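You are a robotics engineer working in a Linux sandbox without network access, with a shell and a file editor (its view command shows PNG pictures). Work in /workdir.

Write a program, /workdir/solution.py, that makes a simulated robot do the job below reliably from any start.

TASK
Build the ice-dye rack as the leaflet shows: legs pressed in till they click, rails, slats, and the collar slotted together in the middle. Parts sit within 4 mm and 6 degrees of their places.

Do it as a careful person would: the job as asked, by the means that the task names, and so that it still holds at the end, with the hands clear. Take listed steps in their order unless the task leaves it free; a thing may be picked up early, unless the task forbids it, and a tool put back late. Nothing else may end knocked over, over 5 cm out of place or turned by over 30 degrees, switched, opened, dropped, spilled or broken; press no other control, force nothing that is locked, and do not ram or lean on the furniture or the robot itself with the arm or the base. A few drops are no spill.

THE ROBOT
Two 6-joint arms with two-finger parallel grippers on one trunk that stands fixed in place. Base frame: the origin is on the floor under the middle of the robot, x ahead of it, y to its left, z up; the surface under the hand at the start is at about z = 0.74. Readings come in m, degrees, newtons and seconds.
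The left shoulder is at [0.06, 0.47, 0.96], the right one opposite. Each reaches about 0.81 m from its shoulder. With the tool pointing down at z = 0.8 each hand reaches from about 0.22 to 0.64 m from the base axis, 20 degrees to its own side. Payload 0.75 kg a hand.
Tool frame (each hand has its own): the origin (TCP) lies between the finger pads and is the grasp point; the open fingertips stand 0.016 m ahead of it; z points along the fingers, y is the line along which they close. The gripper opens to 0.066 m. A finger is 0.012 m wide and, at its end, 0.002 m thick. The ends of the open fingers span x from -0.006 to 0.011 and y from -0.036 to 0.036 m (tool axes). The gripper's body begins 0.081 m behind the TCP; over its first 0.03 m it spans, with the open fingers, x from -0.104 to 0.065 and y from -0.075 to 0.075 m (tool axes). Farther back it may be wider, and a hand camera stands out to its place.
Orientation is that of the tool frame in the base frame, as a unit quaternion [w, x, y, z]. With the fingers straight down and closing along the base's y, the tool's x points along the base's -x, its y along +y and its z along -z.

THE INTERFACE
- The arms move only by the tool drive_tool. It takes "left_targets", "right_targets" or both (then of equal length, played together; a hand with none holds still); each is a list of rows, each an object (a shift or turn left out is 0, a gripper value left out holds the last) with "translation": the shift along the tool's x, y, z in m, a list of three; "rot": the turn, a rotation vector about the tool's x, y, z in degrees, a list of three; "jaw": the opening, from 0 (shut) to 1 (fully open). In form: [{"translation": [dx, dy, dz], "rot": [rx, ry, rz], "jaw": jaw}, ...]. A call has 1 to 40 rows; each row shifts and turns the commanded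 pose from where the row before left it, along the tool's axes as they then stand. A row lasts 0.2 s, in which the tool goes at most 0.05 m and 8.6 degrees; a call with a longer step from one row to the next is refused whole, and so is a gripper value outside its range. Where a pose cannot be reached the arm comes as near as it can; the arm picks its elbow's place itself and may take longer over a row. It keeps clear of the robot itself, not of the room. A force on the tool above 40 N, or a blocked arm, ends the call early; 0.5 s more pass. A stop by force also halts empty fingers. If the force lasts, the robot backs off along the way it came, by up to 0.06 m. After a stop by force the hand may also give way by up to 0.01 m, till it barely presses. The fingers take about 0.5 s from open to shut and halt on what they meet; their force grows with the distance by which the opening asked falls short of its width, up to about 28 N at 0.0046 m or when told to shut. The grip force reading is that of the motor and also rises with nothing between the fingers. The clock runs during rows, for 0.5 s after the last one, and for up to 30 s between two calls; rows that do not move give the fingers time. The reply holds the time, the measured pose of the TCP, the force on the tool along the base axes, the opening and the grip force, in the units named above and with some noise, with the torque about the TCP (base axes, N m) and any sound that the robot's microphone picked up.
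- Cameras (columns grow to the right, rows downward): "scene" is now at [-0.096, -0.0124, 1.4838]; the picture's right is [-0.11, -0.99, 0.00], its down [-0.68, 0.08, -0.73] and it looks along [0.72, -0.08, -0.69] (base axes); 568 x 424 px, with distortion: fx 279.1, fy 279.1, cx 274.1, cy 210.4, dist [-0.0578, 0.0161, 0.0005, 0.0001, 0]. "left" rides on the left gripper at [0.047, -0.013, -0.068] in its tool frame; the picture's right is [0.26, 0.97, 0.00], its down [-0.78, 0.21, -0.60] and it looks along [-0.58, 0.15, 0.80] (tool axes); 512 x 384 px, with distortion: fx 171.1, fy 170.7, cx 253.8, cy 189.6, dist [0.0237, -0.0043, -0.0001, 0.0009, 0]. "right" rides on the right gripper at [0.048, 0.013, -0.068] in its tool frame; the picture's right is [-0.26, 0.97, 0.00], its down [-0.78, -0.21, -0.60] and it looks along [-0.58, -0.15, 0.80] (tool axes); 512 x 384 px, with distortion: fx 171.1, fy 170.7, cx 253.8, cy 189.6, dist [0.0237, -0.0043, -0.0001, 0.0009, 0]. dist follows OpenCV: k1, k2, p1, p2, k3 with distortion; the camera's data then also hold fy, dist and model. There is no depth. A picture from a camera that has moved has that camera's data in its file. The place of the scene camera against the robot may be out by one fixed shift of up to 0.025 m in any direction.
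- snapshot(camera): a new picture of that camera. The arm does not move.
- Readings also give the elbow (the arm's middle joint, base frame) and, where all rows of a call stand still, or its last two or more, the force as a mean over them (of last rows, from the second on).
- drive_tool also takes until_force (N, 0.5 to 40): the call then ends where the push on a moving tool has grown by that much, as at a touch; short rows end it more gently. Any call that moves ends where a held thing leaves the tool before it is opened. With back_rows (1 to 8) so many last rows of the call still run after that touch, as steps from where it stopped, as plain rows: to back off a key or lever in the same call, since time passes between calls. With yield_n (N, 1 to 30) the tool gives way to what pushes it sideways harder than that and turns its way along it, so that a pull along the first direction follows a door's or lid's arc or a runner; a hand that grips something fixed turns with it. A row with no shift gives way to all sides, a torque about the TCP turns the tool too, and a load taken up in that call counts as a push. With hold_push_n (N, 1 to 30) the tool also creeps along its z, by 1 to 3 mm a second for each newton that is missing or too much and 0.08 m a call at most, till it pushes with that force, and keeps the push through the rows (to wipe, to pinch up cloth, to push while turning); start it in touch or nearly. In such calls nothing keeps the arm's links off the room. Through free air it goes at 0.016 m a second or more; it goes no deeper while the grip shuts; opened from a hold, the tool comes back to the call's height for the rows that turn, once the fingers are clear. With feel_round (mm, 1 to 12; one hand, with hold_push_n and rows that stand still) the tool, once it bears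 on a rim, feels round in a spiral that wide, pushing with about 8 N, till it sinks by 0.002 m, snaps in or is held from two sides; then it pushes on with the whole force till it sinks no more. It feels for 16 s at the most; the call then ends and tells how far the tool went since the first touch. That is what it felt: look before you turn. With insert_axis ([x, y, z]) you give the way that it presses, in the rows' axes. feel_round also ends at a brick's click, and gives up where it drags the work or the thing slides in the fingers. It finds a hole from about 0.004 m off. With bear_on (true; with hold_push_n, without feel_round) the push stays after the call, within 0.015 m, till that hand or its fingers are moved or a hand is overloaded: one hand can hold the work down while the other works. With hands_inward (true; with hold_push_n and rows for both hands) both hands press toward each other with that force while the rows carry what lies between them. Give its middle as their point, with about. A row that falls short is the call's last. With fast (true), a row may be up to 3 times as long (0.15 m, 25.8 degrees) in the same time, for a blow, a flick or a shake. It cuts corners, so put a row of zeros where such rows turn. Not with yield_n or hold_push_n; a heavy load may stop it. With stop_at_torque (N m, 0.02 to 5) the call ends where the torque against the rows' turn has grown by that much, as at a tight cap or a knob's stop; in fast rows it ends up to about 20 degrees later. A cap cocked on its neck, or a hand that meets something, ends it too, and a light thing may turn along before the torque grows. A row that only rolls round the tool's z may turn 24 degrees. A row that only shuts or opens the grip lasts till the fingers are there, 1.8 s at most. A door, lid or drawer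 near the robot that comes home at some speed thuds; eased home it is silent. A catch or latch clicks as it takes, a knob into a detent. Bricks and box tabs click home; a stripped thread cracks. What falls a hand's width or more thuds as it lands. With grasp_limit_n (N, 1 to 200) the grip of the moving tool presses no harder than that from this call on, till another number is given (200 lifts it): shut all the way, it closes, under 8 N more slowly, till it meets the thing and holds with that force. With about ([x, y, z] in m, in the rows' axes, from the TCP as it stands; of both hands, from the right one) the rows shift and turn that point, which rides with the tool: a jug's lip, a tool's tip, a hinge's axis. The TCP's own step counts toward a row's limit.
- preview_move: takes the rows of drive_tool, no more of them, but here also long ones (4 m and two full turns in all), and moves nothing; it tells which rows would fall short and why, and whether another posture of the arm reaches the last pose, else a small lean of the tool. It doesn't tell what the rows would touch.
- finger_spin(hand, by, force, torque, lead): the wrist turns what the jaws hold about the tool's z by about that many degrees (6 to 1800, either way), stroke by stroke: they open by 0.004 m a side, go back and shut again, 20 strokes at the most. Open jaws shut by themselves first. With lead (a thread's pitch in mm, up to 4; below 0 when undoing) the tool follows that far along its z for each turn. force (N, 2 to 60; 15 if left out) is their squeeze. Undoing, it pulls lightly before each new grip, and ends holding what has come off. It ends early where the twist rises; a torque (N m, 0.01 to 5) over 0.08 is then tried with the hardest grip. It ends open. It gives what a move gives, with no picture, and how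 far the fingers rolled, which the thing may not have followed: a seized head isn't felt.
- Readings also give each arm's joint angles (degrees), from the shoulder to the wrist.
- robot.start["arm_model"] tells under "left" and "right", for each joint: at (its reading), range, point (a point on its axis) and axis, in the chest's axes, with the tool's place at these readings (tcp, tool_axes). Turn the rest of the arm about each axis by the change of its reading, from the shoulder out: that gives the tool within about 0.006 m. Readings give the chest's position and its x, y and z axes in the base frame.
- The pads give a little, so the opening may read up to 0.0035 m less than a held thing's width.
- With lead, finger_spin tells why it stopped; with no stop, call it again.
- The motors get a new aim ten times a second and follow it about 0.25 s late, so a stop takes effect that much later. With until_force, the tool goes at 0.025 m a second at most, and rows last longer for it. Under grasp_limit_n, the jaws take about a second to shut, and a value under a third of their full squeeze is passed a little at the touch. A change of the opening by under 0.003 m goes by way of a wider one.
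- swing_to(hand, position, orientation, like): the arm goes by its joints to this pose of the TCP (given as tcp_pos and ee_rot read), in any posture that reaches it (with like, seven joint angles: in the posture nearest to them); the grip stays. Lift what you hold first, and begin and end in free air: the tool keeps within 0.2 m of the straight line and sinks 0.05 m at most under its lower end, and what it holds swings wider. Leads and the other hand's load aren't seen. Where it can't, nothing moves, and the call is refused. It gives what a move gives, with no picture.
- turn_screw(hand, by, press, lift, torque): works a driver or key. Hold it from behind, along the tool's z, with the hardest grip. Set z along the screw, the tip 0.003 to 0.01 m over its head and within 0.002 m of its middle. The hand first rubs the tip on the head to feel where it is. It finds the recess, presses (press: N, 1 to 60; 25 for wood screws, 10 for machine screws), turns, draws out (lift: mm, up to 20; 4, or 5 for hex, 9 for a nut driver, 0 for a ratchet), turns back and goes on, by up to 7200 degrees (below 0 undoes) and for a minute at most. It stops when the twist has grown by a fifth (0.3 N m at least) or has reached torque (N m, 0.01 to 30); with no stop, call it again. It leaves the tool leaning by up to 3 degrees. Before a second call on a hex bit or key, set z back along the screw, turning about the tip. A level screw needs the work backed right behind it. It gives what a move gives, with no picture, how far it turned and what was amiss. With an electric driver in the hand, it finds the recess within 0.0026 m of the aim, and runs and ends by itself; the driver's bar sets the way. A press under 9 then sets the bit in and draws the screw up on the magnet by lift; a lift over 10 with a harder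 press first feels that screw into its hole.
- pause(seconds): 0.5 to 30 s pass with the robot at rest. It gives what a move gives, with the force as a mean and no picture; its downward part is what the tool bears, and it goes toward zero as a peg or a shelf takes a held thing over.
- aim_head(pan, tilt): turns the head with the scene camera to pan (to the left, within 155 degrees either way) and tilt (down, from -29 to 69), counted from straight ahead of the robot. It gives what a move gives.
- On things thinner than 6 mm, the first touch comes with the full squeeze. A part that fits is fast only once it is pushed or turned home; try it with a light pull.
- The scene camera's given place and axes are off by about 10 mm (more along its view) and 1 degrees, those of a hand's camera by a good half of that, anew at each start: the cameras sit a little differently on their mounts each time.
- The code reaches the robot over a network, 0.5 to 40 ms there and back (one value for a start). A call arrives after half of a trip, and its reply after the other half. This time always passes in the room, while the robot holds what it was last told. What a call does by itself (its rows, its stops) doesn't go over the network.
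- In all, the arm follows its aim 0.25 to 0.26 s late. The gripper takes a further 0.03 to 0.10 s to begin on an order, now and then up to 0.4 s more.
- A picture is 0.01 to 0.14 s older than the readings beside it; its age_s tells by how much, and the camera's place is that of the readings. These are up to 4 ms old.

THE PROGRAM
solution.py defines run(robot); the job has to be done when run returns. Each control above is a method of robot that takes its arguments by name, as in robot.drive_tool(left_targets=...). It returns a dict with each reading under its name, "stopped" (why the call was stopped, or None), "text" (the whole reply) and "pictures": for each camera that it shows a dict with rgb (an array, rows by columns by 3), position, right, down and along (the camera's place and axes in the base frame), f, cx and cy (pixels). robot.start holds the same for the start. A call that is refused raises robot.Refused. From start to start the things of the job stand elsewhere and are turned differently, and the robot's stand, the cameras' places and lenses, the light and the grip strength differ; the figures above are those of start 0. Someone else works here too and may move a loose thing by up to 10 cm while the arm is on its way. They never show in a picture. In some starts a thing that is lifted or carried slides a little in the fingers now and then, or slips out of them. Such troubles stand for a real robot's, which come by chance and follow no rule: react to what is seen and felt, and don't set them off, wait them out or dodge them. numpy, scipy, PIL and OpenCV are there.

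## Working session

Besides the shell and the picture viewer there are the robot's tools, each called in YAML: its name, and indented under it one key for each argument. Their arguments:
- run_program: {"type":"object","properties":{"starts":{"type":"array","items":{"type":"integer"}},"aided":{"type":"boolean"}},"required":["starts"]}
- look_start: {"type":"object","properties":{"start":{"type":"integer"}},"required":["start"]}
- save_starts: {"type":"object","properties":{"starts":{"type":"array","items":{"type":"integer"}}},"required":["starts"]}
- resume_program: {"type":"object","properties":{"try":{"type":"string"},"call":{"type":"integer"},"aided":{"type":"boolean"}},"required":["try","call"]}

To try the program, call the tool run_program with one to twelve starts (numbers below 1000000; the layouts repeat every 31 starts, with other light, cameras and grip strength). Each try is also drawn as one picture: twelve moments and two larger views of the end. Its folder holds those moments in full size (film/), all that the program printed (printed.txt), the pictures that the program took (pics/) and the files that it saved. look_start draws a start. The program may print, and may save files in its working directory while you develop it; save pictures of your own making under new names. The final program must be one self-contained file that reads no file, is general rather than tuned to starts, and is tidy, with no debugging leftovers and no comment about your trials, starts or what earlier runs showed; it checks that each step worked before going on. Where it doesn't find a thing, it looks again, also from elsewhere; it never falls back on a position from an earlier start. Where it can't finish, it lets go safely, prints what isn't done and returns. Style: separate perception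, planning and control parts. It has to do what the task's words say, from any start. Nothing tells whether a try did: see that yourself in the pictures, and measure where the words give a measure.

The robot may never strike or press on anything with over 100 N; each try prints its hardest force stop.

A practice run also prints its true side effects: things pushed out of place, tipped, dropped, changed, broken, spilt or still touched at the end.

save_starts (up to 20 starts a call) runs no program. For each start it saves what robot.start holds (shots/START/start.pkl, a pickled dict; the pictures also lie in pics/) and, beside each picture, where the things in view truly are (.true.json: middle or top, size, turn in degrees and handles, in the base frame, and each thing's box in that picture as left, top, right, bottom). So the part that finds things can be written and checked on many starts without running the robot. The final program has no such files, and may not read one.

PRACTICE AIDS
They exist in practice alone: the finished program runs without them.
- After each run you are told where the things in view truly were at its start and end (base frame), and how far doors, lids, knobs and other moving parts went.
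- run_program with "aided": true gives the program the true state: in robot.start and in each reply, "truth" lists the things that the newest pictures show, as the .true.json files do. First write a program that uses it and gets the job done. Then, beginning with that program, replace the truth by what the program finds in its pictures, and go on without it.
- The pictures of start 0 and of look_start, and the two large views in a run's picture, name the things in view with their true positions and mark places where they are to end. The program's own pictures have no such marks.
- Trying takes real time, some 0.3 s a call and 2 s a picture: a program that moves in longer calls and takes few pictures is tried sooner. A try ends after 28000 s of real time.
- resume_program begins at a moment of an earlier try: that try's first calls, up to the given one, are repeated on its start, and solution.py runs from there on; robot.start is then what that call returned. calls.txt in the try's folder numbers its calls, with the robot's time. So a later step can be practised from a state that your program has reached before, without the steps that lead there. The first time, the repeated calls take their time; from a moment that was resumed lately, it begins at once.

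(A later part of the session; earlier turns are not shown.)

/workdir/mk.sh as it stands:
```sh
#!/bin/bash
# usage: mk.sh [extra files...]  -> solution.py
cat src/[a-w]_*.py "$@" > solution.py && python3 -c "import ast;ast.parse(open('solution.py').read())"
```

```bash
cd /workdir; ./mk.sh; wc solution.py; sed -n 1,430p solution.py
```

```text
  2871  18461 151885 solution.py
"""Builds the ice-dye rack: legs into the pan, rails, slats, and the slotted collar.

Sections: geometry and part models, arm kinematics, perception, planning, control, the job.
Lengths are in metres, angles in radians, poses are 4x4 matrices.
"""
import collections
import contextlib
import copy
import functools
import itertools
import math
import re

import cv2
import numpy as np
from scipy.spatial import ConvexHull
from scipy.spatial.transform import Rotation

cv2.setNumThreads(1)

# ======================================================================================
# Geometry
# ======================================================================================
MM = 0.001
DEG = math.pi / 180
EX, EY, EZ = np.eye(3)


def unit(v):
    v = np.asarray(v, float)
    return v / (np.linalg.norm(v, axis=-1, keepdims=True) + 1e-12)


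def norm(v):
    return float(np.linalg.norm(v))


def cross(a, b):
    a, b = np.asarray(a), np.asarray(b)
    return np.stack([a[..., 1] * b[..., 2] - a[..., 2] * b[..., 1],
                     a[..., 2] * b[..., 0] - a[..., 0] * b[..., 2],
                     a[..., 0] * b[..., 1] - a[..., 1] * b[..., 0]], -1)


def skew(v):
    return np.array([[0, -v[2], v[1]], [v[2], 0, -v[0]], [-v[1], v[0], 0.0]])


def rot(vector):
    """Rotation matrix of a rotation vector."""
    return cv2.Rodrigues(np.array(vector, float))[0]


def rotvec(R):
    return Rotation.from_matrix(R).as_rotvec()


def turn_between(a, b):
    """The smallest rotation that takes direction a to direction b."""
    axis = cross(a, b)
    return rot(unit(axis) * math.atan2(norm(axis), float(np.dot(a, b))))


def angle_between(a, b):
    return math.atan2(norm(cross(a, b)), float(np.dot(a, b)))


def wrap(angle):
    return (angle + math.pi) % (2 * math.pi) - math.pi


def pose(p=(0, 0, 0), R=None):
    T = np.eye(4)
    T[:3, 3] = p
    if R is not None:
        T[:3, :3] = R
    return T


def flat_pose(x, y, z, yaw):
    return pose((x, y, z), rot(EZ * yaw))


def inv(T):
    return pose(-T[:3, :3].T @ T[:3, 3], T[:3, :3].T)


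def apply(T, points):
    return np.asarray(points) @ T[:3, :3].T + T[:3, 3]


def shifted(T, d):
    return pose(T[:3, 3] + d, T[:3, :3])


def nudged(T, d):
    """T shifted by d[:3] and turned about its own origin by d[3:], both in the parent's axes."""
    return pose(T[:3, 3] + d[:3], rot(d[3:]) @ T[:3, :3])


def difference(A, B):
    """The nudge that takes pose B to pose A."""
    return np.r_[A[:3, 3] - B[:3, 3], rotvec(A[:3, :3] @ B[:3, :3].T)]


def blend(A, B, share):
    return nudged(A, difference(B, A) * share)


def lever(offset):
    """Turns a nudge about one point into the same motion about a point that lies offset from it."""
    M = np.eye(6)
    M[:3, 3:] = -skew(offset)
    return M


def both(R):
    """Rotates the shift and the turn of a nudge."""
    return np.kron(np.eye(2), R)


def spread(shift, turn, R=None):
    """A nudge's covariance from standard deviations in mm and degrees along the axes R."""
    C = np.diag(np.r_[np.ones(3) * shift * MM, np.ones(3) * turn * DEG] ** 2)
    return C if R is None else both(R) @ C @ both(R).T


def yaw_of(T):
    return math.atan2(T[1, 0], T[0, 0])


# ======================================================================================
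# Part models: sharp edges to find in pictures, convex solids for hiding and for collisions
# ======================================================================================
class Shape:
    """A part in its own frame: origin in the middle of its box, x along it, z up as built."""
    SPACING, GLANCING = 1.5 * MM, 0.25

    def __init__(self, colour, size, grain=4.0):
        self.colour, self.grain = colour, grain * MM
        self.half = np.array(size) * MM / 2
        self.samples, self.tubes, self.hulls = [], [], []

    def line(self, a, b, n1, n2, w1, w2, convex=True, weight=1.0):
        """An edge between faces with normals n1, n2, which extend from it by the vectors w1, w2."""
        a, b = np.array(a) * MM, np.array(b) * MM
        count = max(1, round(norm(b - a) / self.SPACING))
        for share in (np.arange(count) + 0.5) / count:
            self.samples.append(np.r_[a + (b - a) * share, (b - a) / count, n1, n2,
                                      np.array(w1) * MM, np.array(w2) * MM, convex, weight])

    def circle(self, centre, radius, face1, face2, convex=True, weight=1.0):
        """A round edge about z; each face is (radial and axial normal, radial and axial extent)."""
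        count = max(16, round(2 * math.pi * radius * MM / self.SPACING * 1.5))
        for angle in np.arange(count) * 2 * math.pi / count:
            out = np.array([math.cos(angle), math.sin(angle), 0])
            n1, w1, n2, w2 = [out * r + EZ * z for r, z in np.reshape(face1 + face2, (4, 2))]
            self.samples.append(np.r_[(np.array(centre) + out * radius) * MM,
                                      cross(EZ, out) * 2 * math.pi * radius * MM / count,
                                      unit(n1), unit(n2), w1 * MM, w2 * MM, convex, weight])

    def prism(self, profile, width):
        """The edges of a counter-clockwise (x, z) profile drawn out along y."""
        points = np.array([(x, 0, z) for x, z in profile], float)
        sides = np.roll(points, -1, 0) - points
        normals = unit(cross(EY, sides))
        for i, (a, side, n) in enumerate(zip(points, sides, normals)):
            for y in (EY, -EY):
                self.line(a + y * width / 2, a + side + y * width / 2, y, n, -n * 9, -y * width)
            self.line(a - EY * width / 2, a + EY * width / 2, normals[i - 1], n, -sides[i - 1], side,
                      convex=side @ normals[i - 1] < 0)

    def solid(self, vertices):
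        self.hulls.append(np.array(list(vertices), float) * MM)

    def slab(self, profile, width):
        self.solid((x, y, z) for x, z in profile for y in (-width / 2, width / 2))

    def box(self, low, high):
        self.solid(itertools.product(*zip(low, high)))

    def tube(self, x, y, z0, r0, z1, r1):
        self.tubes.append(np.array([x, y, z0, r0, z1, r1]) * MM)
        self.solid((x + r * math.cos(a), y + r * math.sin(a), z)
                   for z, r in ((z0, r0), (z1, r1)) for a in np.arange(10) * math.pi / 5)

    def finish(self):
        table = np.array(self.samples).reshape(-1, 20)
        self.point, self.along, self.n1, self.n2, self.w1, self.w2 = np.split(table[:, :18], 6, axis=1)
        self.convex, self.weight = table[:, 18] > 0, table[:, 19]
        planes, wire = [], []
        for vertices in self.hulls:
            hull = ConvexHull(vertices)
            planes.append(np.unique(hull.equations.round(5), axis=0))
            for i, j in itertools.combinations(hull.vertices, 2):
                a, b = vertices[i], vertices[j]
                on_both = (np.abs(planes[-1] @ np.c_[[a, b], [1, 1]].T) < 2e-5).all(1)
                if on_both.sum() >= 2:
                    wire.append(np.linspace(a, b, 2 + int(norm(b - a) / self.grain)))
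        most = max(len(p) for p in planes)
        self.planes = np.array([np.vstack([p] + [p[:1]] * (most - len(p))) for p in planes])
        wire = np.vstack(wire)
        self.wire = wire[np.unique(np.round(wire / (0.4 * self.grain)), axis=0, return_index=True)[1]]
        self.low, self.high = wire.min(0), wire.max(0)
        self.corners = np.array(list(itertools.product(*zip(self.low, self.high))))
        self.radius = float(np.linalg.norm(wire, axis=1).max())
        return self

    def clearance(self, points):
        """Roughly the distance of points (own frame) from the part; negative inside."""
        return (self.planes[..., :3] @ points.T + self.planes[..., 3:]).max(1).min(0)

    def hides(self, eye, points, grow=-0.4 * MM):
        """Which points (own frame) the part covers when seen from eye."""
        start = (self.planes[..., :3] @ eye + self.planes[..., 3] - grow)[..., None]
        rate = self.planes[..., :3] @ (points - eye).T
        t = -start / np.where(np.abs(rate) < 1e-9, 1e-9, rate)
        enter = np.maximum(np.where(rate < 0, t, 0).max(1), 0)
        return (enter < np.where(rate >= 0, t, 1).min(1).clip(None, 1)).any(0)

    def outline(self, eye):
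        """Edge samples that face the eye: point, step along, step inward, is-silhouette, weight, face extents.

        The pale parts show by their shading alone: there inward means toward the brighter, upturned face.
        The glossy coloured ones lose their colour on faces seen at a glancing angle, so those count as turned away.
        """
        sight, glancing = unit(eye - self.point), self.GLANCING * (self.colour in ('green', 'blue', 'orange'))
        front1, front2 = (sight * self.n1).sum(1) > glancing, (sight * self.n2).sum(1) > glancing
        keep = np.where(self.convex, front1 | front2, front1 & front2)
        near = np.where(front1[:, None], self.w1, self.w2)
        far = np.where(front1[:, None], self.w2, self.w1)
        inward = np.where((front1 != front2)[:, None], -(self.n1 + self.n2), near)
        rim, shaded = front1 != front2, self.colour in ('white', 'plain')
        if shaded:
            inward, rim = inward * np.where(np.where(front1, self.n1[:, 2], self.n2[:, 2]) > 0.5, 1, -1)[:, None], keep
        rows = [np.c_[self.point, self.along, unit(inward), rim, self.weight, near, far][keep]]
        for x, y, z0, r0, z1, r1 in self.tubes:
            offset = eye[:2] - (x, y)
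            slope = (r1 - r0) / (z1 - z0)
            cosine = (r0 + slope * (eye[2] - z0)) / max(norm(offset), 1e-6)
            if abs(cosine) > 0.9:
                continue
            count = max(2, round((z1 - z0) / self.SPACING))
            share = ((np.arange(count) + 0.5) / count)[:, None]
            for side in (-1, 1):
                angle = math.atan2(offset[1], offset[0]) + side * math.acos(cosine)
                out = np.array([math.cos(angle), math.sin(angle), 0])
                a, b = np.array([x, y, z0]) + out * r0, np.array([x, y, z1]) + out * r1
                rest = np.r_[(b - a) / count, out if shaded else -out, 1, 1, -out * 2 * r0, -out * 2 * r0]
                rows.append(np.c_[a + (b - a) * share, np.tile(rest, (count, 1))])
        return np.vstack(rows)


def distance(a, A, b, B, beyond=0.02):
    """Roughly the gap between shapes a and b at poses A and B, up to beyond; negative if they overlap."""
    gap = beyond
    if norm(A[:3, 3] - B[:3, 3]) < a.radius + b.radius + beyond:
        for one, other, T in ((a, b, inv(B) @ A), (b, a, inv(A) @ B)):
            points = apply(T, one.wire)
            points = points[((points > other.low - beyond) & (points < other.high + beyond)).all(1)]
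            if len(points):
                gap = min(gap, float(other.clearance(points).min()))
    return gap


def coincide(shape, A, B):
    """Whether two parts of one shape would have to pass through each other."""
    core = np.linspace(-0.8, 0.8, 17)[:, None] * shape.half * (shape.half == shape.half.max())
    return shape.clearance(apply(inv(A) @ B, core)).min() < 0.3 * shape.half.min()


def tooth(x0, x1, z0, z1, chamfer=2.1):
    """A chamfered tooth's profile from its right foot to its left foot."""
    return [(x1, z0), (x1, z1 - chamfer), (x1 - chamfer, z1), (x0 + chamfer, z1), (x0, z1 - chamfer), (x0, z0)]


def make_rail():
    shape = Shape('green', (236, 18, 22))
    floor, pitch, notch = 3.0, NOTCH_PITCH / MM, 6.4
    spans = [(2 * pitch + notch, 2 * pitch + notch + 13.8)] + [(k * pitch + notch, (k + 1) * pitch - notch) for k in (1, 0)]
    spans += [(-b, -a) for a, b in reversed(spans)]
    teeth = [tooth(a, b, floor, 11) for a, b in spans]
    shape.prism([(-118, -11), (118, -11), (118, floor)] + sum(teeth, []) + [(-118, floor)], 18)
    shape.box((-118, -9, -11), (118, 9, floor))
    for profile in teeth:
        shape.slab([(x, z - 2 * (z == floor)) for x, z in profile], 18)
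    for x in (-105, 105):
        shape.circle((x, 0, floor), 4.7, (0, 1, 4, 0), (-1, 0, 0, -14))
        shape.circle((x, 0, -11), 4.7, (0, -1, 4, 0), (-1, 0, 0, 14))
    return shape.finish()


def make_wall(colour, length, slot_at, up):
    """A collar wall whose two slots open upward (up = 1) or downward (up = -1)."""
    shape = Shape(colour, (length, 10, 40))
    end, floor, slot = length / 2, -0.3, 5.65
    spans = [(slot_at + slot, end), (slot - slot_at, slot_at - slot), (-end, -slot_at - slot)]
    teeth = [tooth(a, b, floor, 20) for a, b in spans]
    shape.prism([(x * up, z * up) for x, z in [(-end, -20), (end, -20)] + sum(teeth, [])[1:-1]], 10)
    shape.slab([(x, z * up) for x in (-end, end) for z in (-20, floor)], 10)
    for profile in teeth:
        shape.slab([(x, (z - 2 * (z == floor)) * up) for x, z in profile], 10)
    return shape.finish()


def make_slat():
    shape = Shape('white', (180, 12, 12))
    for out, reach, run, span in rectangle_sides(89.8, 5.8):
        middle = out * reach + EZ * 6
        shape.line(middle - run * span, middle + run * span, EZ, out, -out * 12, -EZ * 12)
    shape.box((-90, -6, -6), (90, 6, 6))
    return shape.finish()


def make_leg():
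    shape = Shape('dark', (18, 18, 65))
    low, shoulder, top = -32.5, 20.2, 32.5
    radius, foot, bevel, peg, tip, taper = 9.0, 7.0, 2.1, 3.9, 3.0, 1.8
    shape.tube(0, 0, low, foot, low + bevel, radius)
    shape.tube(0, 0, low + bevel, radius, shoulder, radius)
    shape.tube(0, 0, shoulder, peg, top - taper, peg)
    shape.tube(0, 0, top - taper, peg, top, tip)
    foot_cone, tip_cone = (bevel, foot - radius), (taper, peg - tip)
    shape.circle((0, 0, low), foot, (0, -1, -foot, 0), foot_cone + (radius - foot, bevel))
    shape.circle((0, 0, low + bevel), radius, (1, 0, 0, 40), foot_cone + (foot - radius, -bevel))
    shape.circle((0, 0, shoulder), radius, (0, 1, peg - radius, 0), (1, 0, 0, -40))
    shape.circle((0, 0, top - taper), peg, (1, 0, 0, -10), tip_cone + (tip - peg, taper))
    shape.circle((0, 0, top), tip, (0, 1, -2 * tip, 0), tip_cone + (peg - tip, -taper))
    return shape.finish()


def make_pan():
    shape = Shape('plain', (270, 200, 24), grain=5.0)
    top, floor, rim, wall, corner, outer, inner = 10.4, -9.0, 12.0, 2.4, 16.0, 13.4, 9.3
    for x, y in itertools.product((-105, 105), (-68, 68)):
        shape.tube(x, y, floor, outer, top, outer)
        shape.circle((x, y, top), outer, (0, 1, inner - outer, 0), (1, 0, 0, floor - top))
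        shape.circle((x, y, top), inner, (0, 1, outer - inner, 0), (-1, 0, 0, floor - top))
    for out, reach, run, span in rectangle_sides(134.7, 99.8):
        a, b = out * reach - run * (span - corner), out * reach + run * (span - corner)
        drop = EZ * (-12 - rim)
        shape.line(a + EZ * rim, b + EZ * rim, EZ, out, -out * wall, drop, weight=0.3)
        shape.line(a + EZ * rim - out * wall, b + EZ * rim - out * wall, EZ, -out, out * wall, drop, weight=0.3)
        shape.box(a - run * corner * 0.7 - EZ * 12, b + run * corner * 0.7 - out * wall + EZ * rim)
    shape.box((-131, -96, -12), (131, 96, floor))
    return shape.finish()


def rectangle_sides(hx, hy):
    return (EX, hx, EY, hy), (-EX, hx, EY, hy), (EY, hy, EX, hx), (-EY, hy, EX, hx)


def make_board():
    """The work board; z = 0 is its top."""
    shape = Shape('grey', (340, 820, 18), grain=8.0)
    for out, reach, run, span in rectangle_sides(170, 410):
        a, b = out * reach - run * span, out * reach + run * span
        shape.line(a, b, EZ, out, -out * 50, -EZ * 9, weight=0.2)
        shape.line(a - EZ * 9, b - EZ * 9, -EZ, out, -out * 50, EZ * 9, weight=0.2)
    shape.box((-170, -410, -9), (170, 410, 0))
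    return shape.finish()


def make_fittings():
    """The leg rings and the slat rests, in the board's frame."""
    shape = Shape('grey', (340, 820, 12), grain=8.0)
    for x, y in itertools.product((30, 105), (-185, -245)):
        shape.box((x - 12, y - 12, 0), (x + 12, y + 12, 6))
    for x in (2, 117):
        shape.box((x - 3, 165, 0), (x + 3, 385, 6))
    return shape.finish()


def make_leaflet():
    """The leaflet and its stand, in the board's frame."""
    shape = Shape('white', (140, 426, 280), grain=12.0)
    shape.slab([(192, -9), (330, -9), (330, 270), (317, 270)], 426)
    return shape.finish()


FINGER = np.array([[(-0.4, 0, 16), (9.8, 0, 16), (9.5, 2.1, 16), (0, 2.1, 16)],
                   [(-17.2, 4.6, -30), (18.1, 4.9, -30), (18.6, 22.1, -30), (-17, 22.1, -30)]])


@functools.lru_cache(maxsize=None)
def make_fingers(gap):
    """The two fingers in the tool's frame at an opening in mm, as the hand's own camera sees them."""
    shape = Shape('dark', (40, 60, 100))
    for side in (1, -1):
        def placed(points):
            return (np.array(points, float) + EY * gap / 2) * (1, side, 1)

        tip, root = placed(FINGER)
        normals = [unit(cross(root[i] - tip[i], root[(i + 1) % 4] - tip[i])) for i in range(4)]
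        normals = [n * np.sign(n @ (root[i] - root.mean(0))) for i, n in enumerate(normals)]
        for i in range(4):
            shape.line(tip[i], root[i], normals[i - 1], normals[i], EZ * 0, EZ * 0, weight=1.0 * (i < 3))
            shape.line(tip[i], tip[(i + 1) % 4], EZ, normals[i], EZ * 0, EZ * 0)
        shape.solid(np.vstack([tip, root]))
        shape.solid(np.vstack([root, placed([(x, y, z) for x, z in ((-23, -51), (-23, -75), (13, -62)) for y in (6, 40)])]))
        shape.solid(placed([(23 + 8 * math.cos(a), y, 8 * math.sin(a) - 51.5)
                            for a in np.arange(10) * math.pi / 5 for y in (7.8, 23.6)]))
    return shape.finish()


@functools.lru_cache(maxsize=None)
def make_gripper(gap):
    """The whole hand in the tool's frame at an opening in mm, for keeping it clear of things."""
    shape = Shape('dark', (170, 150, 250), grain=6.0)
    for side in (1, -1):
        knuckle = [(x, y, z) for x in (-25, 27) for y in (5, 31) for z in (-40, -82)]
        shape.solid((np.vstack([FINGER.reshape(-1, 3), (-6, 0, 16), (-6, 2, 16)]) + EY * gap / 2) * (1, side, 1))
        shape.solid((np.vstack([FINGER[1], knuckle]) + EY * gap / 2) * (1, side, 1))
    shape.box((-36, -75, -135), (36, 75, -81))
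    shape.slab([(-30, -81), (-65, -81), (-106, -105), (-106, -150), (-30, -150)], 84)
    shape.box((30, -28, -110), (66, 28, -62))
    shape.box((-38, -42, -240), (38, 42, -135))
    return shape.finish()


NOTCH_PITCH = 36 * MM
SHAPES = {'board': make_board(), 'pan': make_pan(), 'leg': make_leg(), 'rail': make_rail(), 'slat': make_slat(),
          'long wall': make_wall('blue', 180, 66, 1), 'short wall': make_wall('orange', 136, 46, -1)}
FITTINGS, LEAFLET = make_fittings(), make_leaflet()
AIRER_POST = np.array([-0.19, 0.70, 0.48])  # from the board, at the height of the left forearm
COUNTS = {'board': 1, 'pan': 1, 'rail': 2, 'long wall': 2, 'short wall': 2, 'slat': 5, 'leg': 4}
SPARES = {'leg': 2, 'slat': 2, 'long wall': 1, 'short wall': 1}
TABLE, BOARD_TOP, PAN_FLOOR = 0.740, 0.749, -0.009
```

```bash
cd /workdir; sed -n 430,1010p solution.py
```

```text
# ======================================================================================
# Arm kinematics
# ======================================================================================
HANDS = ('left', 'right')
OTHER = {'left': 'right', 'right': 'left'}
TOOL_DOWN = np.diag([-1.0, 1.0, -1.0])


class Arm:
    """One arm: waist, shoulder, elbow, forearm roll, wrist pitch, wrist roll.

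    The true tool pose differs from the one read by an error vector: joint offsets, sag of the three
    pitch joints per N m, link lengths, a nudge of the base, a local remainder, and the camera's mount.
    """
    UPPER_LEAN = 11.23 * DEG
    PITCHES = [1, 2, 4]
    HAND_BALLS = np.array([(2, 32, -17, 47), (2, -32, -17, 47), (0, 48, -85, 54), (0, -48, -85, 54),
                           (-63, 0, -109, 63), (35, 0, -78, 48), (0, 0, -178, 60)]) * MM
    OFFSETS, SAG, LINKS, BASE, SLACK, MOUNT = (slice(a, b) for a, b in ((0, 6), (6, 9), (9, 12), (12, 18), (18, 24), (24, 30)))
    DOUBT = np.r_[np.full(6, 2.0 * DEG), np.array([0.1, 0.3, 0.4]) * DEG, np.full(3, 1.5 * MM),
                  np.full(3, 4.5 * MM), np.full(3, 0.3 * DEG), np.full(3, 0.45 * MM), np.full(3, 0.12 * DEG),
                  np.array([4.5, 4.5, 6.0]) * MM, np.full(3, 0.4 * DEG)]

    def __init__(self, start, hand):
        model = start['arm_model'][hand]
        points = np.array(model['point'])
        self.shoulder = np.array(start['chest position']) + points[1] @ np.array(start['chest axes'])
        self.links = np.linalg.norm(np.diff([points[1], points[3], points[5], model['tcp']], axis=0), axis=1)
        self.limits = np.array(model['range'])[[0, 1, 3, 4, 5, 6]] * DEG
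        self.mount = inv(read_pose(start, hand)) @ camera_pose(start['pictures'][hand])

    def chain(self, q, longer=0.0):
        """The tool pose, and each joint's axis and a point on it."""
        upper, fore, hand = self.links + longer
        R1 = rot(EZ * q[0])
        side = R1[:, 1]
        elbow = self.shoulder + upper * (rot(side * (q[1] + self.UPPER_LEAN)) @ EZ)
        R3 = rot(side * (q[1] + q[2])) @ R1
        wrist = elbow + fore * R3[:, 2]
        R4 = R3 @ rot(EZ * q[3])
        R5 = R4 @ rot(EY * q[4])
        tool = pose(wrist + hand * R5[:, 2], R5 @ rot(EZ * q[5]))
        axes = np.array([EZ, side, side, R3[:, 2], R4[:, 1], R5[:, 2]])
        return tool, axes, np.array([self.shoulder, self.shoulder, elbow, wrist, wrist, wrist])

    def forward(self, q):
        return self.chain(q)[0]

    def body_gap(self, q):
        """The gap between the hand and the robot's platform or the arm's own foot, for a stack of joint readings."""
        def outside(across, up):
            return np.hypot(across.clip(0), up.clip(0)) + np.maximum(across, up).clip(None, 0)

        flat = q.reshape(-1, 6)
        upper = Rotation.from_euler('ZY', flat[:, :2] + (0, self.UPPER_LEAN)).as_matrix()
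        fore = Rotation.from_euler('ZY', np.c_[flat[:, 0], flat[:, 1] + flat[:, 2]]).as_matrix()
        tool = fore @ Rotation.from_euler('ZYZ', flat[:, 3:]).as_matrix()
        wrist = self.links[0] * upper[..., 2] + self.links[1] * fore[..., 2]
        x, y, z = (wrist[..., None] + tool @ (self.HAND_BALLS[:, :3] + EZ * self.links[2]).T).transpose(1, 0, 2)
        gaps = np.minimum(outside(x - 0.096, z + 0.142), outside(np.hypot(x, y) - 0.09, z + 0.082)) - self.HAND_BALLS[:, 3]
        return gaps.min(1).reshape(q.shape[:-1])

    def inverse(self, T, longer=0.0, straightest=1.0):
        """Joint angles with the elbow up and the wrist bent one way, for a pose or a stack of poses."""
        upper, fore, hand = self.links + longer
        w = T[..., :3, 3] - hand * T[..., :3, 2] - self.shoulder
        waist = np.arctan2(w[..., 1], w[..., 0])
        bend = np.arccos((((w * w).sum(-1) - upper ** 2 - fore ** 2) / (2 * upper * fore)).clip(-1, straightest))
        lean = (np.arctan2(np.hypot(w[..., 0], w[..., 1]), w[..., 2])
                - np.arctan2(fore * np.sin(bend), upper + fore * np.cos(bend)))
        c, s, cp, sp = np.cos(waist), np.sin(waist), np.cos(lean + bend), np.sin(lean + bend)
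        rows = np.stack([np.stack(row, -1) for row in ((c * cp, s * cp, -sp), (-s, c, 0 * c), (c * sp, s * sp, cp))], -2)
        M = rows @ T[..., :3, :3]
        return np.stack([waist, lean - self.UPPER_LEAN, bend + self.UPPER_LEAN, np.arctan2(M[..., 1, 2], M[..., 0, 2]),
                         np.arccos(M[..., 2, 2].clip(-1, 1)), np.arctan2(M[..., 2, 1], -M[..., 2, 0])], -1)

    def raised(self, q, angle):
        """The arm swung up at the shoulder; once the upper arm stands upright, at the elbow."""
        share = np.clip(q[1] + self.UPPER_LEAN - 4 * DEG, 0, angle)
        return q - np.array([0, share, angle - share, 0, 0, 0])

    def load(self, q):
        """Roughly the torques that the arm's weight puts on the three pitch joints."""
        tool, axes, points = self.chain(q)
        masses = ((0.8, (points[1] + points[2]) / 2, 1), (0.7, (points[2] + points[3]) / 2, 2),
                  (0.9, points[3] + 0.09 * tool[:3, 2], 4))
        return np.array([sum(-9.8 * mass * cross(axes[j], centre - points[j])[2] for mass, centre, last in masses if last >= j)
                         for j in self.PITCHES])

    def true_pose(self, q, error):
        """Where the tool is when the joints read q, and how that depends on the error vector."""
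        load = self.load(q)
        angles = q + error[self.OFFSETS]
        angles[self.PITCHES] += error[self.SAG] * load
        tool, axes, points = self.chain(angles, error[self.LINKS])
        J = np.zeros((6, len(error)))
        J[:, self.OFFSETS] = np.vstack([cross(axes, tool[:3, 3] - points).T, axes.T])
        J[:, self.SAG] = J[:, self.PITCHES] * load
        J[:3, self.LINKS] = np.array([unit(points[2] - points[1]), axes[3], axes[5]]).T
        J[:, self.BASE] = lever(tool[:3, 3] - self.shoulder)
        J[:, self.SLACK] = np.eye(6)
        return nudged(self._base(error) @ tool, error[self.SLACK]), J

    def reading_for(self, T, error):
        """The joint readings at which the tool is truly at T."""
        q = self.rough_reading(nudged(T, -error[self.SLACK]), error)
        q[self.PITCHES] -= error[self.SAG] * self.load(q)
        return q

    def rough_reading(self, T, error):
        """As reading_for, for a stack of poses, leaving out the smallest terms. The elbow stays a little bent."""
        straightest = math.cos(10 * DEG + error[self.OFFSETS][2])
        return self.inverse(inv(self._base(error)) @ T, error[self.LINKS], straightest) - error[self.OFFSETS]

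    def _base(self, error):
        return nudged(pose(self.shoulder), error[self.BASE]) @ pose(-self.shoulder)


def read_pose(reading, hand):
    w, x, y, z = reading[hand + '_ee_rot']
    return pose(reading[hand + '_tcp_pos'], Rotation.from_quat([x, y, z, w]).as_matrix())


def camera_pose(data):
    return pose(data['position'], Rotation.from_matrix(np.array([data['right'], data['down'], data['along']]).T).as_matrix())


# ======================================================================================
# Perception, part 1: one picture
# ======================================================================================
GAMMA = 2.2


def ramp(value, low, high):
    return np.clip((value - low) / (high - low), 0, 1)


def sample(image, uv):
    """Bilinear look-up of an image at pixel positions of any leading shape."""
    flat = np.asarray(uv, np.float32).reshape(-1, 2)
    rows = -(-max(len(flat), 1) // 1024)
    grid = np.zeros((rows * 1024, 2), np.float32)
    grid[:len(flat)] = flat
    values = cv2.remap(image, grid.reshape(rows, 1024, 2), None, cv2.INTER_LINEAR, borderMode=cv2.BORDER_REPLICATE)
    return values.reshape((-1,) + image.shape[2:])[:len(flat)].reshape(np.shape(uv)[:-1] + image.shape[2:])


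class Picture:
    """A camera picture with its lens, and maps of how well each pixel matches the parts' colours."""

    def __init__(self, data):
        self.rgb = np.asarray(data['rgb'], np.float32)
        self.height, self.width = self.rgb.shape[:2]
        self.focal = np.array([data['f'], data.get('fy', data['f'])])
        self.centre = np.array([data['cx'], data['cy']])
        self.dist = np.array(data.get('dist', np.zeros(5)), float)
        self.given = camera_pose(data)
        self.smooth = cv2.GaussianBlur(self.rgb, (0, 0), 0.6)
        self.light = cv2.GaussianBlur((self.rgb / 255) ** GAMMA, (0, 0), 0.6)
        self.maps, self.slopes = self._colour_maps(), {}

    def _colour_maps(self):
        logs = np.log(self.smooth + 10)
        coarse = logs[::4, ::4].reshape(-1, 3)
        tint = coarse - coarse[:, 1:2]
        plain = (coarse[:, 1] > math.log(70)) & (coarse.max(1) < math.log(255)) & (np.abs(tint).max(1) < 0.6)
        plain &= (tint[:, 0] > -0.1) & (tint[:, 2] < 0.1)
        if plain.sum() > 200:
            warmth = tint[:, 0] - tint[:, 2]
            logs = logs - np.median(tint[plain & (warmth <= np.percentile(warmth[plain], 45))], 0).astype(np.float32)
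        r, g, b = np.moveaxis(logs, 2, 0)
        self.level, self.warmth = np.ascontiguousarray((r + g + b) / 3), r - b
        tinted = np.maximum(np.maximum(r, g), b) - np.minimum(np.minimum(r, g), b)
        self.neutral = ramp(tinted, 0.42, 0.2)
        return {'green': ramp(g - np.maximum(r, b), 0.08, 0.3) * ramp(b - r, 0.42, 0.25),
                'blue': ramp(b - np.maximum(r, g), 0.1, 0.4),
                'orange': ramp(r - g, 0.2, 0.45) * ramp(r - b, 0.4, 0.7),
                'grey': ramp(tinted, 0.24, 0.1)}

    def project(self, points):
        """Pixels of points given in the camera's frame."""
        xy = points[..., :2] / np.maximum(points[..., 2:], 1e-3)
        x, y = xy[..., 0], xy[..., 1]
        r2 = np.minimum(x * x + y * y, 4.0)
        k1, k2, p1, p2, k3 = self.dist
        radial = 1 + r2 * (k1 + r2 * (k2 + r2 * k3))
        bent = np.stack([x * radial + 2 * p1 * x * y + p2 * (r2 + 2 * x * x),
                         y * radial + 2 * p2 * x * y + p1 * (r2 + 2 * y * y)], -1)
        return bent * self.focal + self.centre

    def rays(self, uv):
        """Directions in the camera's frame, with z = 1, through pixels."""
        points = np.concatenate([(uv - self.centre) / self.focal, np.ones(np.shape(uv)[:-1] + (1,))], -1)
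        for _ in range(5):
            points[..., :2] += (uv - self.project(points)) / self.focal
        return points

    def inside(self, uv, margin=4):
        return ((uv[..., 0] > margin) & (uv[..., 0] < self.width - 1 - margin)
                & (uv[..., 1] > margin) & (uv[..., 1] < self.height - 1 - margin))

    def paint(self, mask, points):
        """Fills the outline of a convex solid whose corners are given in the camera's frame."""
        ahead = points[:, 2] > 0.005
        if ahead.any():
            front, back = points[ahead][:, None], points[~ahead][None]
            cuts = front + (back - front) * (front[..., 2:] - 0.005) / (front[..., 2:] - back[..., 2:])
            uv = self.project(np.vstack([points[ahead], cuts.reshape(-1, 3)]))
            cv2.fillConvexPoly(mask, cv2.convexHull(np.round(uv.clip(-8000, 8000) * 4).astype(np.int32)), 1, cv2.LINE_8, 2)

    def slope(self, colour, blur):
        """A saturated gradient field that points into things of that colour (or toward the brighter side)."""
        key = (colour if colour in self.maps else 'level', blur)
        if key not in self.slopes:
            soft = cv2.GaussianBlur(self.maps.get(colour, self.level), (0, 0), blur)
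            field = np.dstack([cv2.Sobel(soft, cv2.CV_32F, *order, scale=1 / 8) for order in ((1, 0), (0, 1))])
            knee = (0.12 if colour in self.maps else 0.07) / math.hypot(blur, 0.9)
            self.slopes[key] = field / (np.linalg.norm(field, axis=2, keepdims=True) + np.float32(knee))
        return self.slopes[key]


class Edges:
    """The edge samples of one shape as a picture should show them."""

    def __init__(self, picture, shape, T, blockers=(), cover=None, spacing=1.5):
        """T is the shape's pose in the camera's frame; blockers are (shape, pose) pairs; cover masks the fingers."""
        self.picture, self.shape = picture, shape
        eye = inv(T)[:3, 3]
        table = shape.outline(eye)
        points = apply(T, table[:, :3])
        uv = picture.project(points)
        step = picture.project(points + table[:, 3:6] @ T[:3, :3].T) - uv
        length = np.linalg.norm(step, axis=1)
        normal = unit(step)[:, ::-1] * (1, -1)

        def across(vectors):
            return ((picture.project(points + 0.1 * vectors @ T[:3, :3].T) - uv) * normal).sum(1) * 10

        normal *= np.where(across(table[:, 6:9] * MM) > 0, -1, 1)[:, None]
        rim, near, far = table[:, 9] > 0, np.abs(across(table[:, 11:14])), np.abs(across(table[:, 14:17]))
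        keep = (points[:, 2] > 0.02) & (rim | (np.minimum(near, far) > 2.5))
        ticks = np.floor(np.cumsum(np.where(keep, np.minimum(length, spacing), 0)) / spacing + 0.5)
        keep &= np.diff(ticks, prepend=0) > 0
        keep[keep] = ~shape.hides(eye, table[keep, :3])
        self.possible = int((keep & rim).sum())
        keep &= picture.inside(uv)
        if cover is not None:
            keep[keep] = ~cover[uv[keep, 1].astype(int), uv[keep, 0].astype(int)]
        for other, placed in blockers:
            if keep.any():
                back = inv(placed)
                keep[keep] = ~other.hides(back[:3, 3], apply(back, points[keep]))
        self.local, self.uv, self.normal, self.rim = table[keep, :3], uv[keep], normal[keep], rim[keep]
        self.weight = table[keep, 10] * np.maximum(length[keep], spacing) / 1.5
        self.count = len(self.uv)

    def subset(self, rows):
        part = copy.copy(self)
        for name in ('local', 'uv', 'normal', 'rim', 'weight'):
            setattr(part, name, getattr(self, name)[rows])
        part.count = len(part.uv)
        return part

    def search(self, reach):
        """For each sample, the offset along its normal to the best edge within reach pixels, and its quality."""
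        picture, colour = self.picture, self.shape.colour
        steps = np.arange(-2 * reach - 5, 2 * reach + 6) * 0.5
        line = self.uv[:, None] + self.normal[:, None] * steps[:, None]
        side = self.normal[:, None, ::-1] * (0.8, -0.8)
        profile = (sample(picture.smooth, line - side) + sample(picture.smooth, line + side)) / 2
        change = profile[:, 2:] - profile[:, :-2]
        strength = np.linalg.norm(change, axis=2)[:, 3:-3]
        left, here, right = strength[:, :-2], strength[:, 1:-1], strength[:, 2:]
        noise = 2.0 + 0.02 * profile[:, 5:-5].mean(2)
        quality = here ** 2 / (here ** 2 + noise ** 2 * 2) * (here >= left) * (here > right)
        rim = self.rim[:, None]
        if colour in picture.maps:
            member = sample(picture.maps[colour], line)
            a, b = np.maximum(member[:, 1:-9], member[:, :-10]), member[:, 10:]
            quality *= np.where(rim, a * (1 - 0.7 * b), 0.6 * a * b)
        elif colour == 'dark':
            contrast = np.log((profile[:, :-10].mean(2) + 10) / (profile[:, 10:].mean(2) + 10))
            quality *= np.where(rim, ramp(contrast, -0.05, -0.4), 0.3 * ramp(np.abs(contrast), 0.5, 0.3))
        else:
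            quality *= (change.sum(2)[:, 4:-4] < 0) * sample(picture.neutral, line)[:, 3:-7]
        offsets = steps[5:-5]
        best = (quality * np.exp(-0.5 * (offsets / (0.8 * reach)) ** 2)).argmax(1)
        rows = np.arange(self.count)
        return self.pinpoint(offsets[best]), quality[rows, best]

    def pinpoint(self, offsets):
        """Refines edge offsets in linear light, where blur doesn't favour the brighter side."""
        steps = np.arange(-5, 6) * 0.5
        line = self.uv[:, None] + self.normal[:, None] * (offsets[:, None] + steps)[..., None]
        side = self.normal[:, None, ::-1] * (0.8, -0.8)
        profile = sample(self.picture.light, line - side) + sample(self.picture.light, line + side)
        change = profile[:, 2:] - profile[:, :-2]
        rise = (change * unit(change[:, 3:6].sum(1))[:, None]).sum(2)
        peak = rise[:, 2:-2].argmax(1) + 2
        rows = np.arange(self.count)
        l, c, r = rise[rows, peak - 2], rise[rows, peak], rise[rows, peak + 2]
        return offsets + steps[peak + 1] + (0.5 * (l - r) / np.minimum(l - 2 * c + r, -1e-6)).clip(-0.5, 0.5)

    def gradient(self, points):
        """How each sample's offset along its normal changes with its position in the camera's frame."""
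        pull = self.normal * self.picture.focal / points[:, 2:]
        return np.c_[pull, -(pull * points[:, :2]).sum(1) / points[:, 2]]

    def agreement(self, uv, blur):
        """Per sample, how well the picture shows its edge at the pixels uv (any number of trials)."""
        along = -(sample(self.picture.slope(self.shape.colour, blur), uv) * self.normal.astype(np.float32)).sum(-1)
        return np.where(self.rim, -along if self.shape.colour == 'dark' else along, 0) * self.picture.inside(uv, 1)


def square_root(covariance):
    values, vectors = np.linalg.eigh(covariance)
    return vectors * np.sqrt(values.clip(0, None))


def image_motion(picture, camera, points, pivot):
    """Pixel motion (N, 2, 6) of points (camera frame) per nudge about pivot, given in the camera's parent frame."""
    depth = points[:, 2]
    rows = np.zeros((len(points), 2, 3))
    rows[:, 0, 0], rows[:, 1, 1] = picture.focal[0] / depth, picture.focal[1] / depth
    rows[:, :, 2] = -picture.focal * points[:, :2] / depth[:, None] ** 2
    rows = rows @ camera[:3, :3].T
    return np.concatenate([rows, cross((apply(camera, points) - pivot)[:, None], rows)], 2)


def best_overlay(edge_sets, motions, root, rng, trials=1500):
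    """The likeliest displacement (a draw from root @ normal) that lays the silhouettes onto the picture's edges."""
    total = sum(e.rim.sum() for e in edge_sets)
    picks = [np.flatnonzero(e.rim)[::max(1, round(min(total / 260, e.rim.sum() / 25)))] for e in edge_sets]
    modes = [m[p] @ root for m, p in zip(motions, picks)]
    stacked = np.concatenate(modes).reshape(-1, root.shape[1])
    if len(stacked) < 16:
        return np.zeros(len(root))
    _, size, basis = np.linalg.svd(stacked / math.sqrt(len(stacked) / 2), full_matrices=False)
    if size[0] < 0.8:
        return np.zeros(len(root))
    modes = [(m @ basis.T).astype(np.float32) for m in modes]
    parts = [e.subset(p) for e, p in zip(edge_sets, picks)]
    worth = sum(e.weight.clip(0, 1).sum() for e in parts)
    draws = rng.normal(size=(int(trials * min(1, size[0] * size[1] / 30 + 0.15)), len(size))) * 1.3
    draws[:, 3:] *= 0.3
    draws[0] = 0
    for blur, spread in ((3.0, 2.0), (2.0, 1.2), (1.2, 0.6), (1.0, 0.3), (0.8, 0)):
        score = -0.004 * (draws ** 2).sum(1)
        for e, m in zip(parts, modes):
            uv = e.uv.astype(np.float32) + (draws.astype(np.float32) @ m.reshape(-1, len(size)).T).reshape(len(draws), -1, 2)
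            score += e.agreement(uv, blur) @ e.weight.clip(0, 1) / worth
        best = draws[np.argsort(-score)[:int(4 + 10 * spread)]]
        noise = rng.normal(size=(300 // len(best), len(best), len(size))) * np.minimum(spread / (size + 1e-9), 0.6)
        noise[0] = 0
        draws = (best + noise).reshape(-1, len(size))
    return root @ basis.T @ best[0]


# ======================================================================================
# Perception, part 2: one Kalman filter over the cameras, the arms and the parts
# ======================================================================================
SWIVEL = collections.defaultdict(lambda: 7.0, leg=2.8)  # degrees by which a held part may turn between the pads


class Part:
    """A thing on the table. Its pose is kept relative to its parent: None (the room), a hand, or the pan.

    A lost part didn't show where it was expected; it stays an obstacle there until it is found or forgotten.
    One without sightings can't be tracked, only found afresh.
    """

    def __init__(self, kind, rows):
        self.kind, self.shape, self.rows = kind, SHAPES[kind], rows
        self.parent = self.local = None
        self.lost = True
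        self.sightings = 0
        self.seat = None


class Belief:
    """The estimated errors of the scene camera and both arms, the parts' poses, and their joint covariance."""

    def __init__(self, start):
        self.arms = {hand: Arm(start, hand) for hand in HANDS}
        self.rows = {'scene': slice(0, 6), 'left': slice(6, 36), 'right': slice(36, 66)}
        self.errors = np.zeros(66)
        kinds = [kind for kind, count in COUNTS.items() for _ in range(count + SPARES.get(kind, 0))]
        self.parts = [Part(kind, slice(66 + 6 * i, 72 + 6 * i)) for i, kind in enumerate(kinds)]
        self.board, self.pan = self.parts[:2]
        self.P = np.diag(np.r_[np.zeros(6), Arm.DOUBT, Arm.DOUBT, np.zeros(6 * len(kinds))] ** 2)
        self.P[:6, :6] = spread(np.array([15, 15, 25]), 1.0, camera_pose(start['pictures']['scene'])[:3, :3])
        self.q, self.gap, self.seen_at = {}, {}, {}
        self.vain_searches = 0
        self.read(start)

    def read(self, reading):
        for hand in HANDS:
            self.q[hand] = self.arms[hand].inverse(read_pose(reading, hand))
            self.gap[hand] = max(0.0, reading[hand + '_finger_gap'])
        self._cache = {}

    def error(self, hand):
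        return self.errors[self.rows[hand]]

    def pose(self, thing):
        return self.locate(thing)[0]

    def locate(self, thing):
        """The pose of a hand or a part, and the Jacobian from the filter's state to its nudge."""
        if thing not in self._cache:
            T, J = np.eye(4), np.zeros((6, len(self.P)))
            if thing in HANDS:
                T, J[:, self.rows[thing]] = self.arms[thing].true_pose(self.q[thing], self.error(thing))
            elif thing is not None:
                T, J = self._child(thing.parent, thing.local, thing.rows)
            self._cache[thing] = T, J
        return self._cache[thing]

    def _child(self, parent, local, rows):
        base, J = self.locate(parent)
        T = base @ local
        J = lever(T[:3, 3] - base[:3, 3]) @ J
        J[:, rows] += both(base[:3, :3])
        return T, J

    def camera(self, name, given):
        if name == 'scene':
            return self._child(None, nudged(given, self.errors[self.rows[name]]), self.rows[name])
        end = self.rows[name].stop
        return self._child(name, nudged(self.arms[name].mount, self.error(name)[Arm.MOUNT]), slice(end - 6, end))

    def relative(self, located, origin):
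        """The pose of one located thing and the Jacobian of its nudge as seen from another."""
        (T, J), (base, J_base) = located, origin
        return T, J - lever(T[:3, 3] - base[:3, 3]) @ J_base

    def doubt(self, thing, origin):
        """The covariance of thing's pose relative to origin, in the room's axes."""
        J = self.relative(self.locate(thing), self.locate(origin))[1]
        return J @ self.P @ J.T

    def loosen(self, part, covariance):
        """Adds doubt, given in the room's axes, to a part's pose."""
        turn = both(self.pose(part.parent)[:3, :3])
        self.P[part.rows, part.rows] += turn.T @ covariance @ turn

    def wander(self, part):
        """How far a part may have been jogged, or have slid in the fingers."""
        T = self.pose(part)
        if part.parent in HANDS:
            tool = self.pose(part.parent)
            arm = lever(T[:3, 3] - tool[:3, 3])
            return arm @ spread(np.array([5, 0.2, 5]), np.array([0.6, SWIVEL[part.kind], 0.4]), tool[:3, :3]) @ arm.T
        if part is self.pan:
            return spread(np.array([8, 8, 0.1]), np.array([0.02, 0.02, 3]))
        if part.kind == 'leg':
            return spread(6, np.array([5, 5, 0.1]), T[:3, :3])
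        if part.parent is None and apply(T, part.shape.corners)[:, 2].min() < BOARD_TOP + 0.012:
            return spread(np.array([7, 7, 1.5]), np.array([1.2, 1.2, 4]))
        return spread(np.array([8, 5, 3]), np.array([4, 2.5, 4]), T[:3, :3])

    def age(self, hand):
        """The arm's local error is only as well known as the posture is near that of the last picture."""
        keep = math.exp(-norm(self.q[hand] - self.seen_at.get(hand, self.q[hand])) / (30 * DEG))
        self.seen_at[hand] = self.q[hand]
        rows = np.arange(len(self.P))[self.rows[hand]][Arm.SLACK]
        self.errors[rows] *= keep
        self.P[rows] *= keep
        self.P[:, rows] *= keep
        self.P[rows, rows] += (1 - keep ** 2 + 0.04) * Arm.DOUBT[Arm.SLACK] ** 2
        self._cache = {}

    def put(self, part, T, covariance, parent=None):
        """Starts a part afresh at a pose in its parent's frame."""
        part.parent, part.local = parent, T
        self.P[part.rows] = self.P[:, part.rows] = 0
        self.P[part.rows, part.rows] = covariance
        self._cache = {}

    def forget(self, part):
        self.put(part, None, np.zeros((6, 6)))
        part.lost, part.seat, part.sightings = True, None, 0

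    def mislay(self, part):
        """The part isn't where it was taken to be. It has to be found afresh, first near that place."""
        x, y, _ = self.pose(part)[:3, 3]
        self.put(part, flat_pose(x, y, BOARD_TOP, 0), spread(20, 5))
        part.lost, part.seat, part.sightings = True, None, 0

    def drop_doubles(self):
        """Where two entries have come to mean the same part, forgets the less trusted one."""
        for part in sorted(self.loose(), key=lambda part: part.sightings):
            if any(other is not part and not other.lost and coincide(part.shape, self.pose(part), self.pose(other))
                   for other in self.of_kind(part.kind)):
                self.forget(part)

    def attach(self, part, parent):
        """From now on the part rides with parent."""
        origin = self.locate(parent)
        T, J = self.relative(self.locate(part), origin)
        F = np.eye(len(self.P))
        F[part.rows] = both(origin[0][:3, :3]).T @ J
        self.P = F @ self.P @ F.T
        part.parent, part.local = parent, inv(origin[0]) @ T
        self._cache = {}

    def shift(self, part, T):
        """Moves a part's estimate to T and leaves its covariance."""
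        part.local = inv(self.pose(part.parent)) @ T
        self._cache = {}

    def fuse(self, predict, measured, information, pull=np.zeros(6)):
        """Iterated update by a measured pose. predict() gives the expected pose and its Jacobian."""
        total = np.zeros(len(self.P))
        for _ in range(3):
            expected, H = predict()
            cross_covariance = self.P @ H.T
            gain = cross_covariance @ np.linalg.inv(np.eye(6) + information @ H @ cross_covariance)
            step = gain @ (information @ (difference(measured, expected) + H @ total) + pull) - total
            total += step
            self._correct(step)
            if np.abs(step).max() < 0.003:
                break
        self.P -= gain @ information @ cross_covariance.T
        self.P = (self.P + self.P.T) / 2

    def _correct(self, step):
        self.errors += step[:len(self.errors)]
        for part in self.parts:
            if part.local is not None:
                part.local = nudged(part.local, step[part.rows])
        self._cache = {}

    def pin(self, thing, origin, T, information):
        """Fuses the knowledge that thing lies at T in origin's frame; information is in origin's axes."""
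        def predict():
            base = self.locate(origin)
            placed, J = self.relative(self.locate(thing), base)
            return inv(base[0]) @ placed, both(base[0][:3, :3]).T @ J

        self.fuse(predict, T, information)

    def of_kind(self, kind):
        return [part for part in self.parts if part.kind == kind]

    def loose(self, kind=None):
        """The parts that lie about, neither seated nor held."""
        return [part for part in self.parts[2:] if kind in (None, part.kind)
                and not part.lost and part.seat is None and part.parent not in HANDS]

    def things(self):
        """The pan and every part that may be in the way of a hand."""
        return [part for part in self.parts[1:] if part.local is not None and part.parent not in HANDS]

    def strayed(self):
        """The things without a seat that didn't show where they were expected."""
        return [part for part in self.things() if part.lost and not part.seat]

    def held(self):
        return next((part for part in self.parts if part.parent in HANDS), None)

    def is_fast(self, part):
        """Whether a part stays where it is: the board, a leg that has clicked, a rail that the slats lie in."""
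        if part.kind == 'rail' and part.seat:
            return sum(bool(slat.seat) and not slat.lost for slat in self.of_kind('slat')) > 2
        return part is self.board or (part.kind == 'leg' and part.seat is not None)

    def can_vanish(self, part):
        """Whether a poor match may mean that the part has gone: not so with what is held, clicked in or built upon."""
        if part is self.pan:
            return not any(rail.seat and not rail.lost for rail in self.of_kind('rail'))
        return part.parent not in HANDS and not self.is_fast(part)

    def missing(self):
        """The kinds of which not all parts are seated or in sight."""
        return [kind for kind, count in COUNTS.items() if sum(bool(part.seat or not part.lost) for part in self.of_kind(kind)) < count]


# ======================================================================================
# Perception, part 3: matching the models to a picture, and finding parts afresh
```

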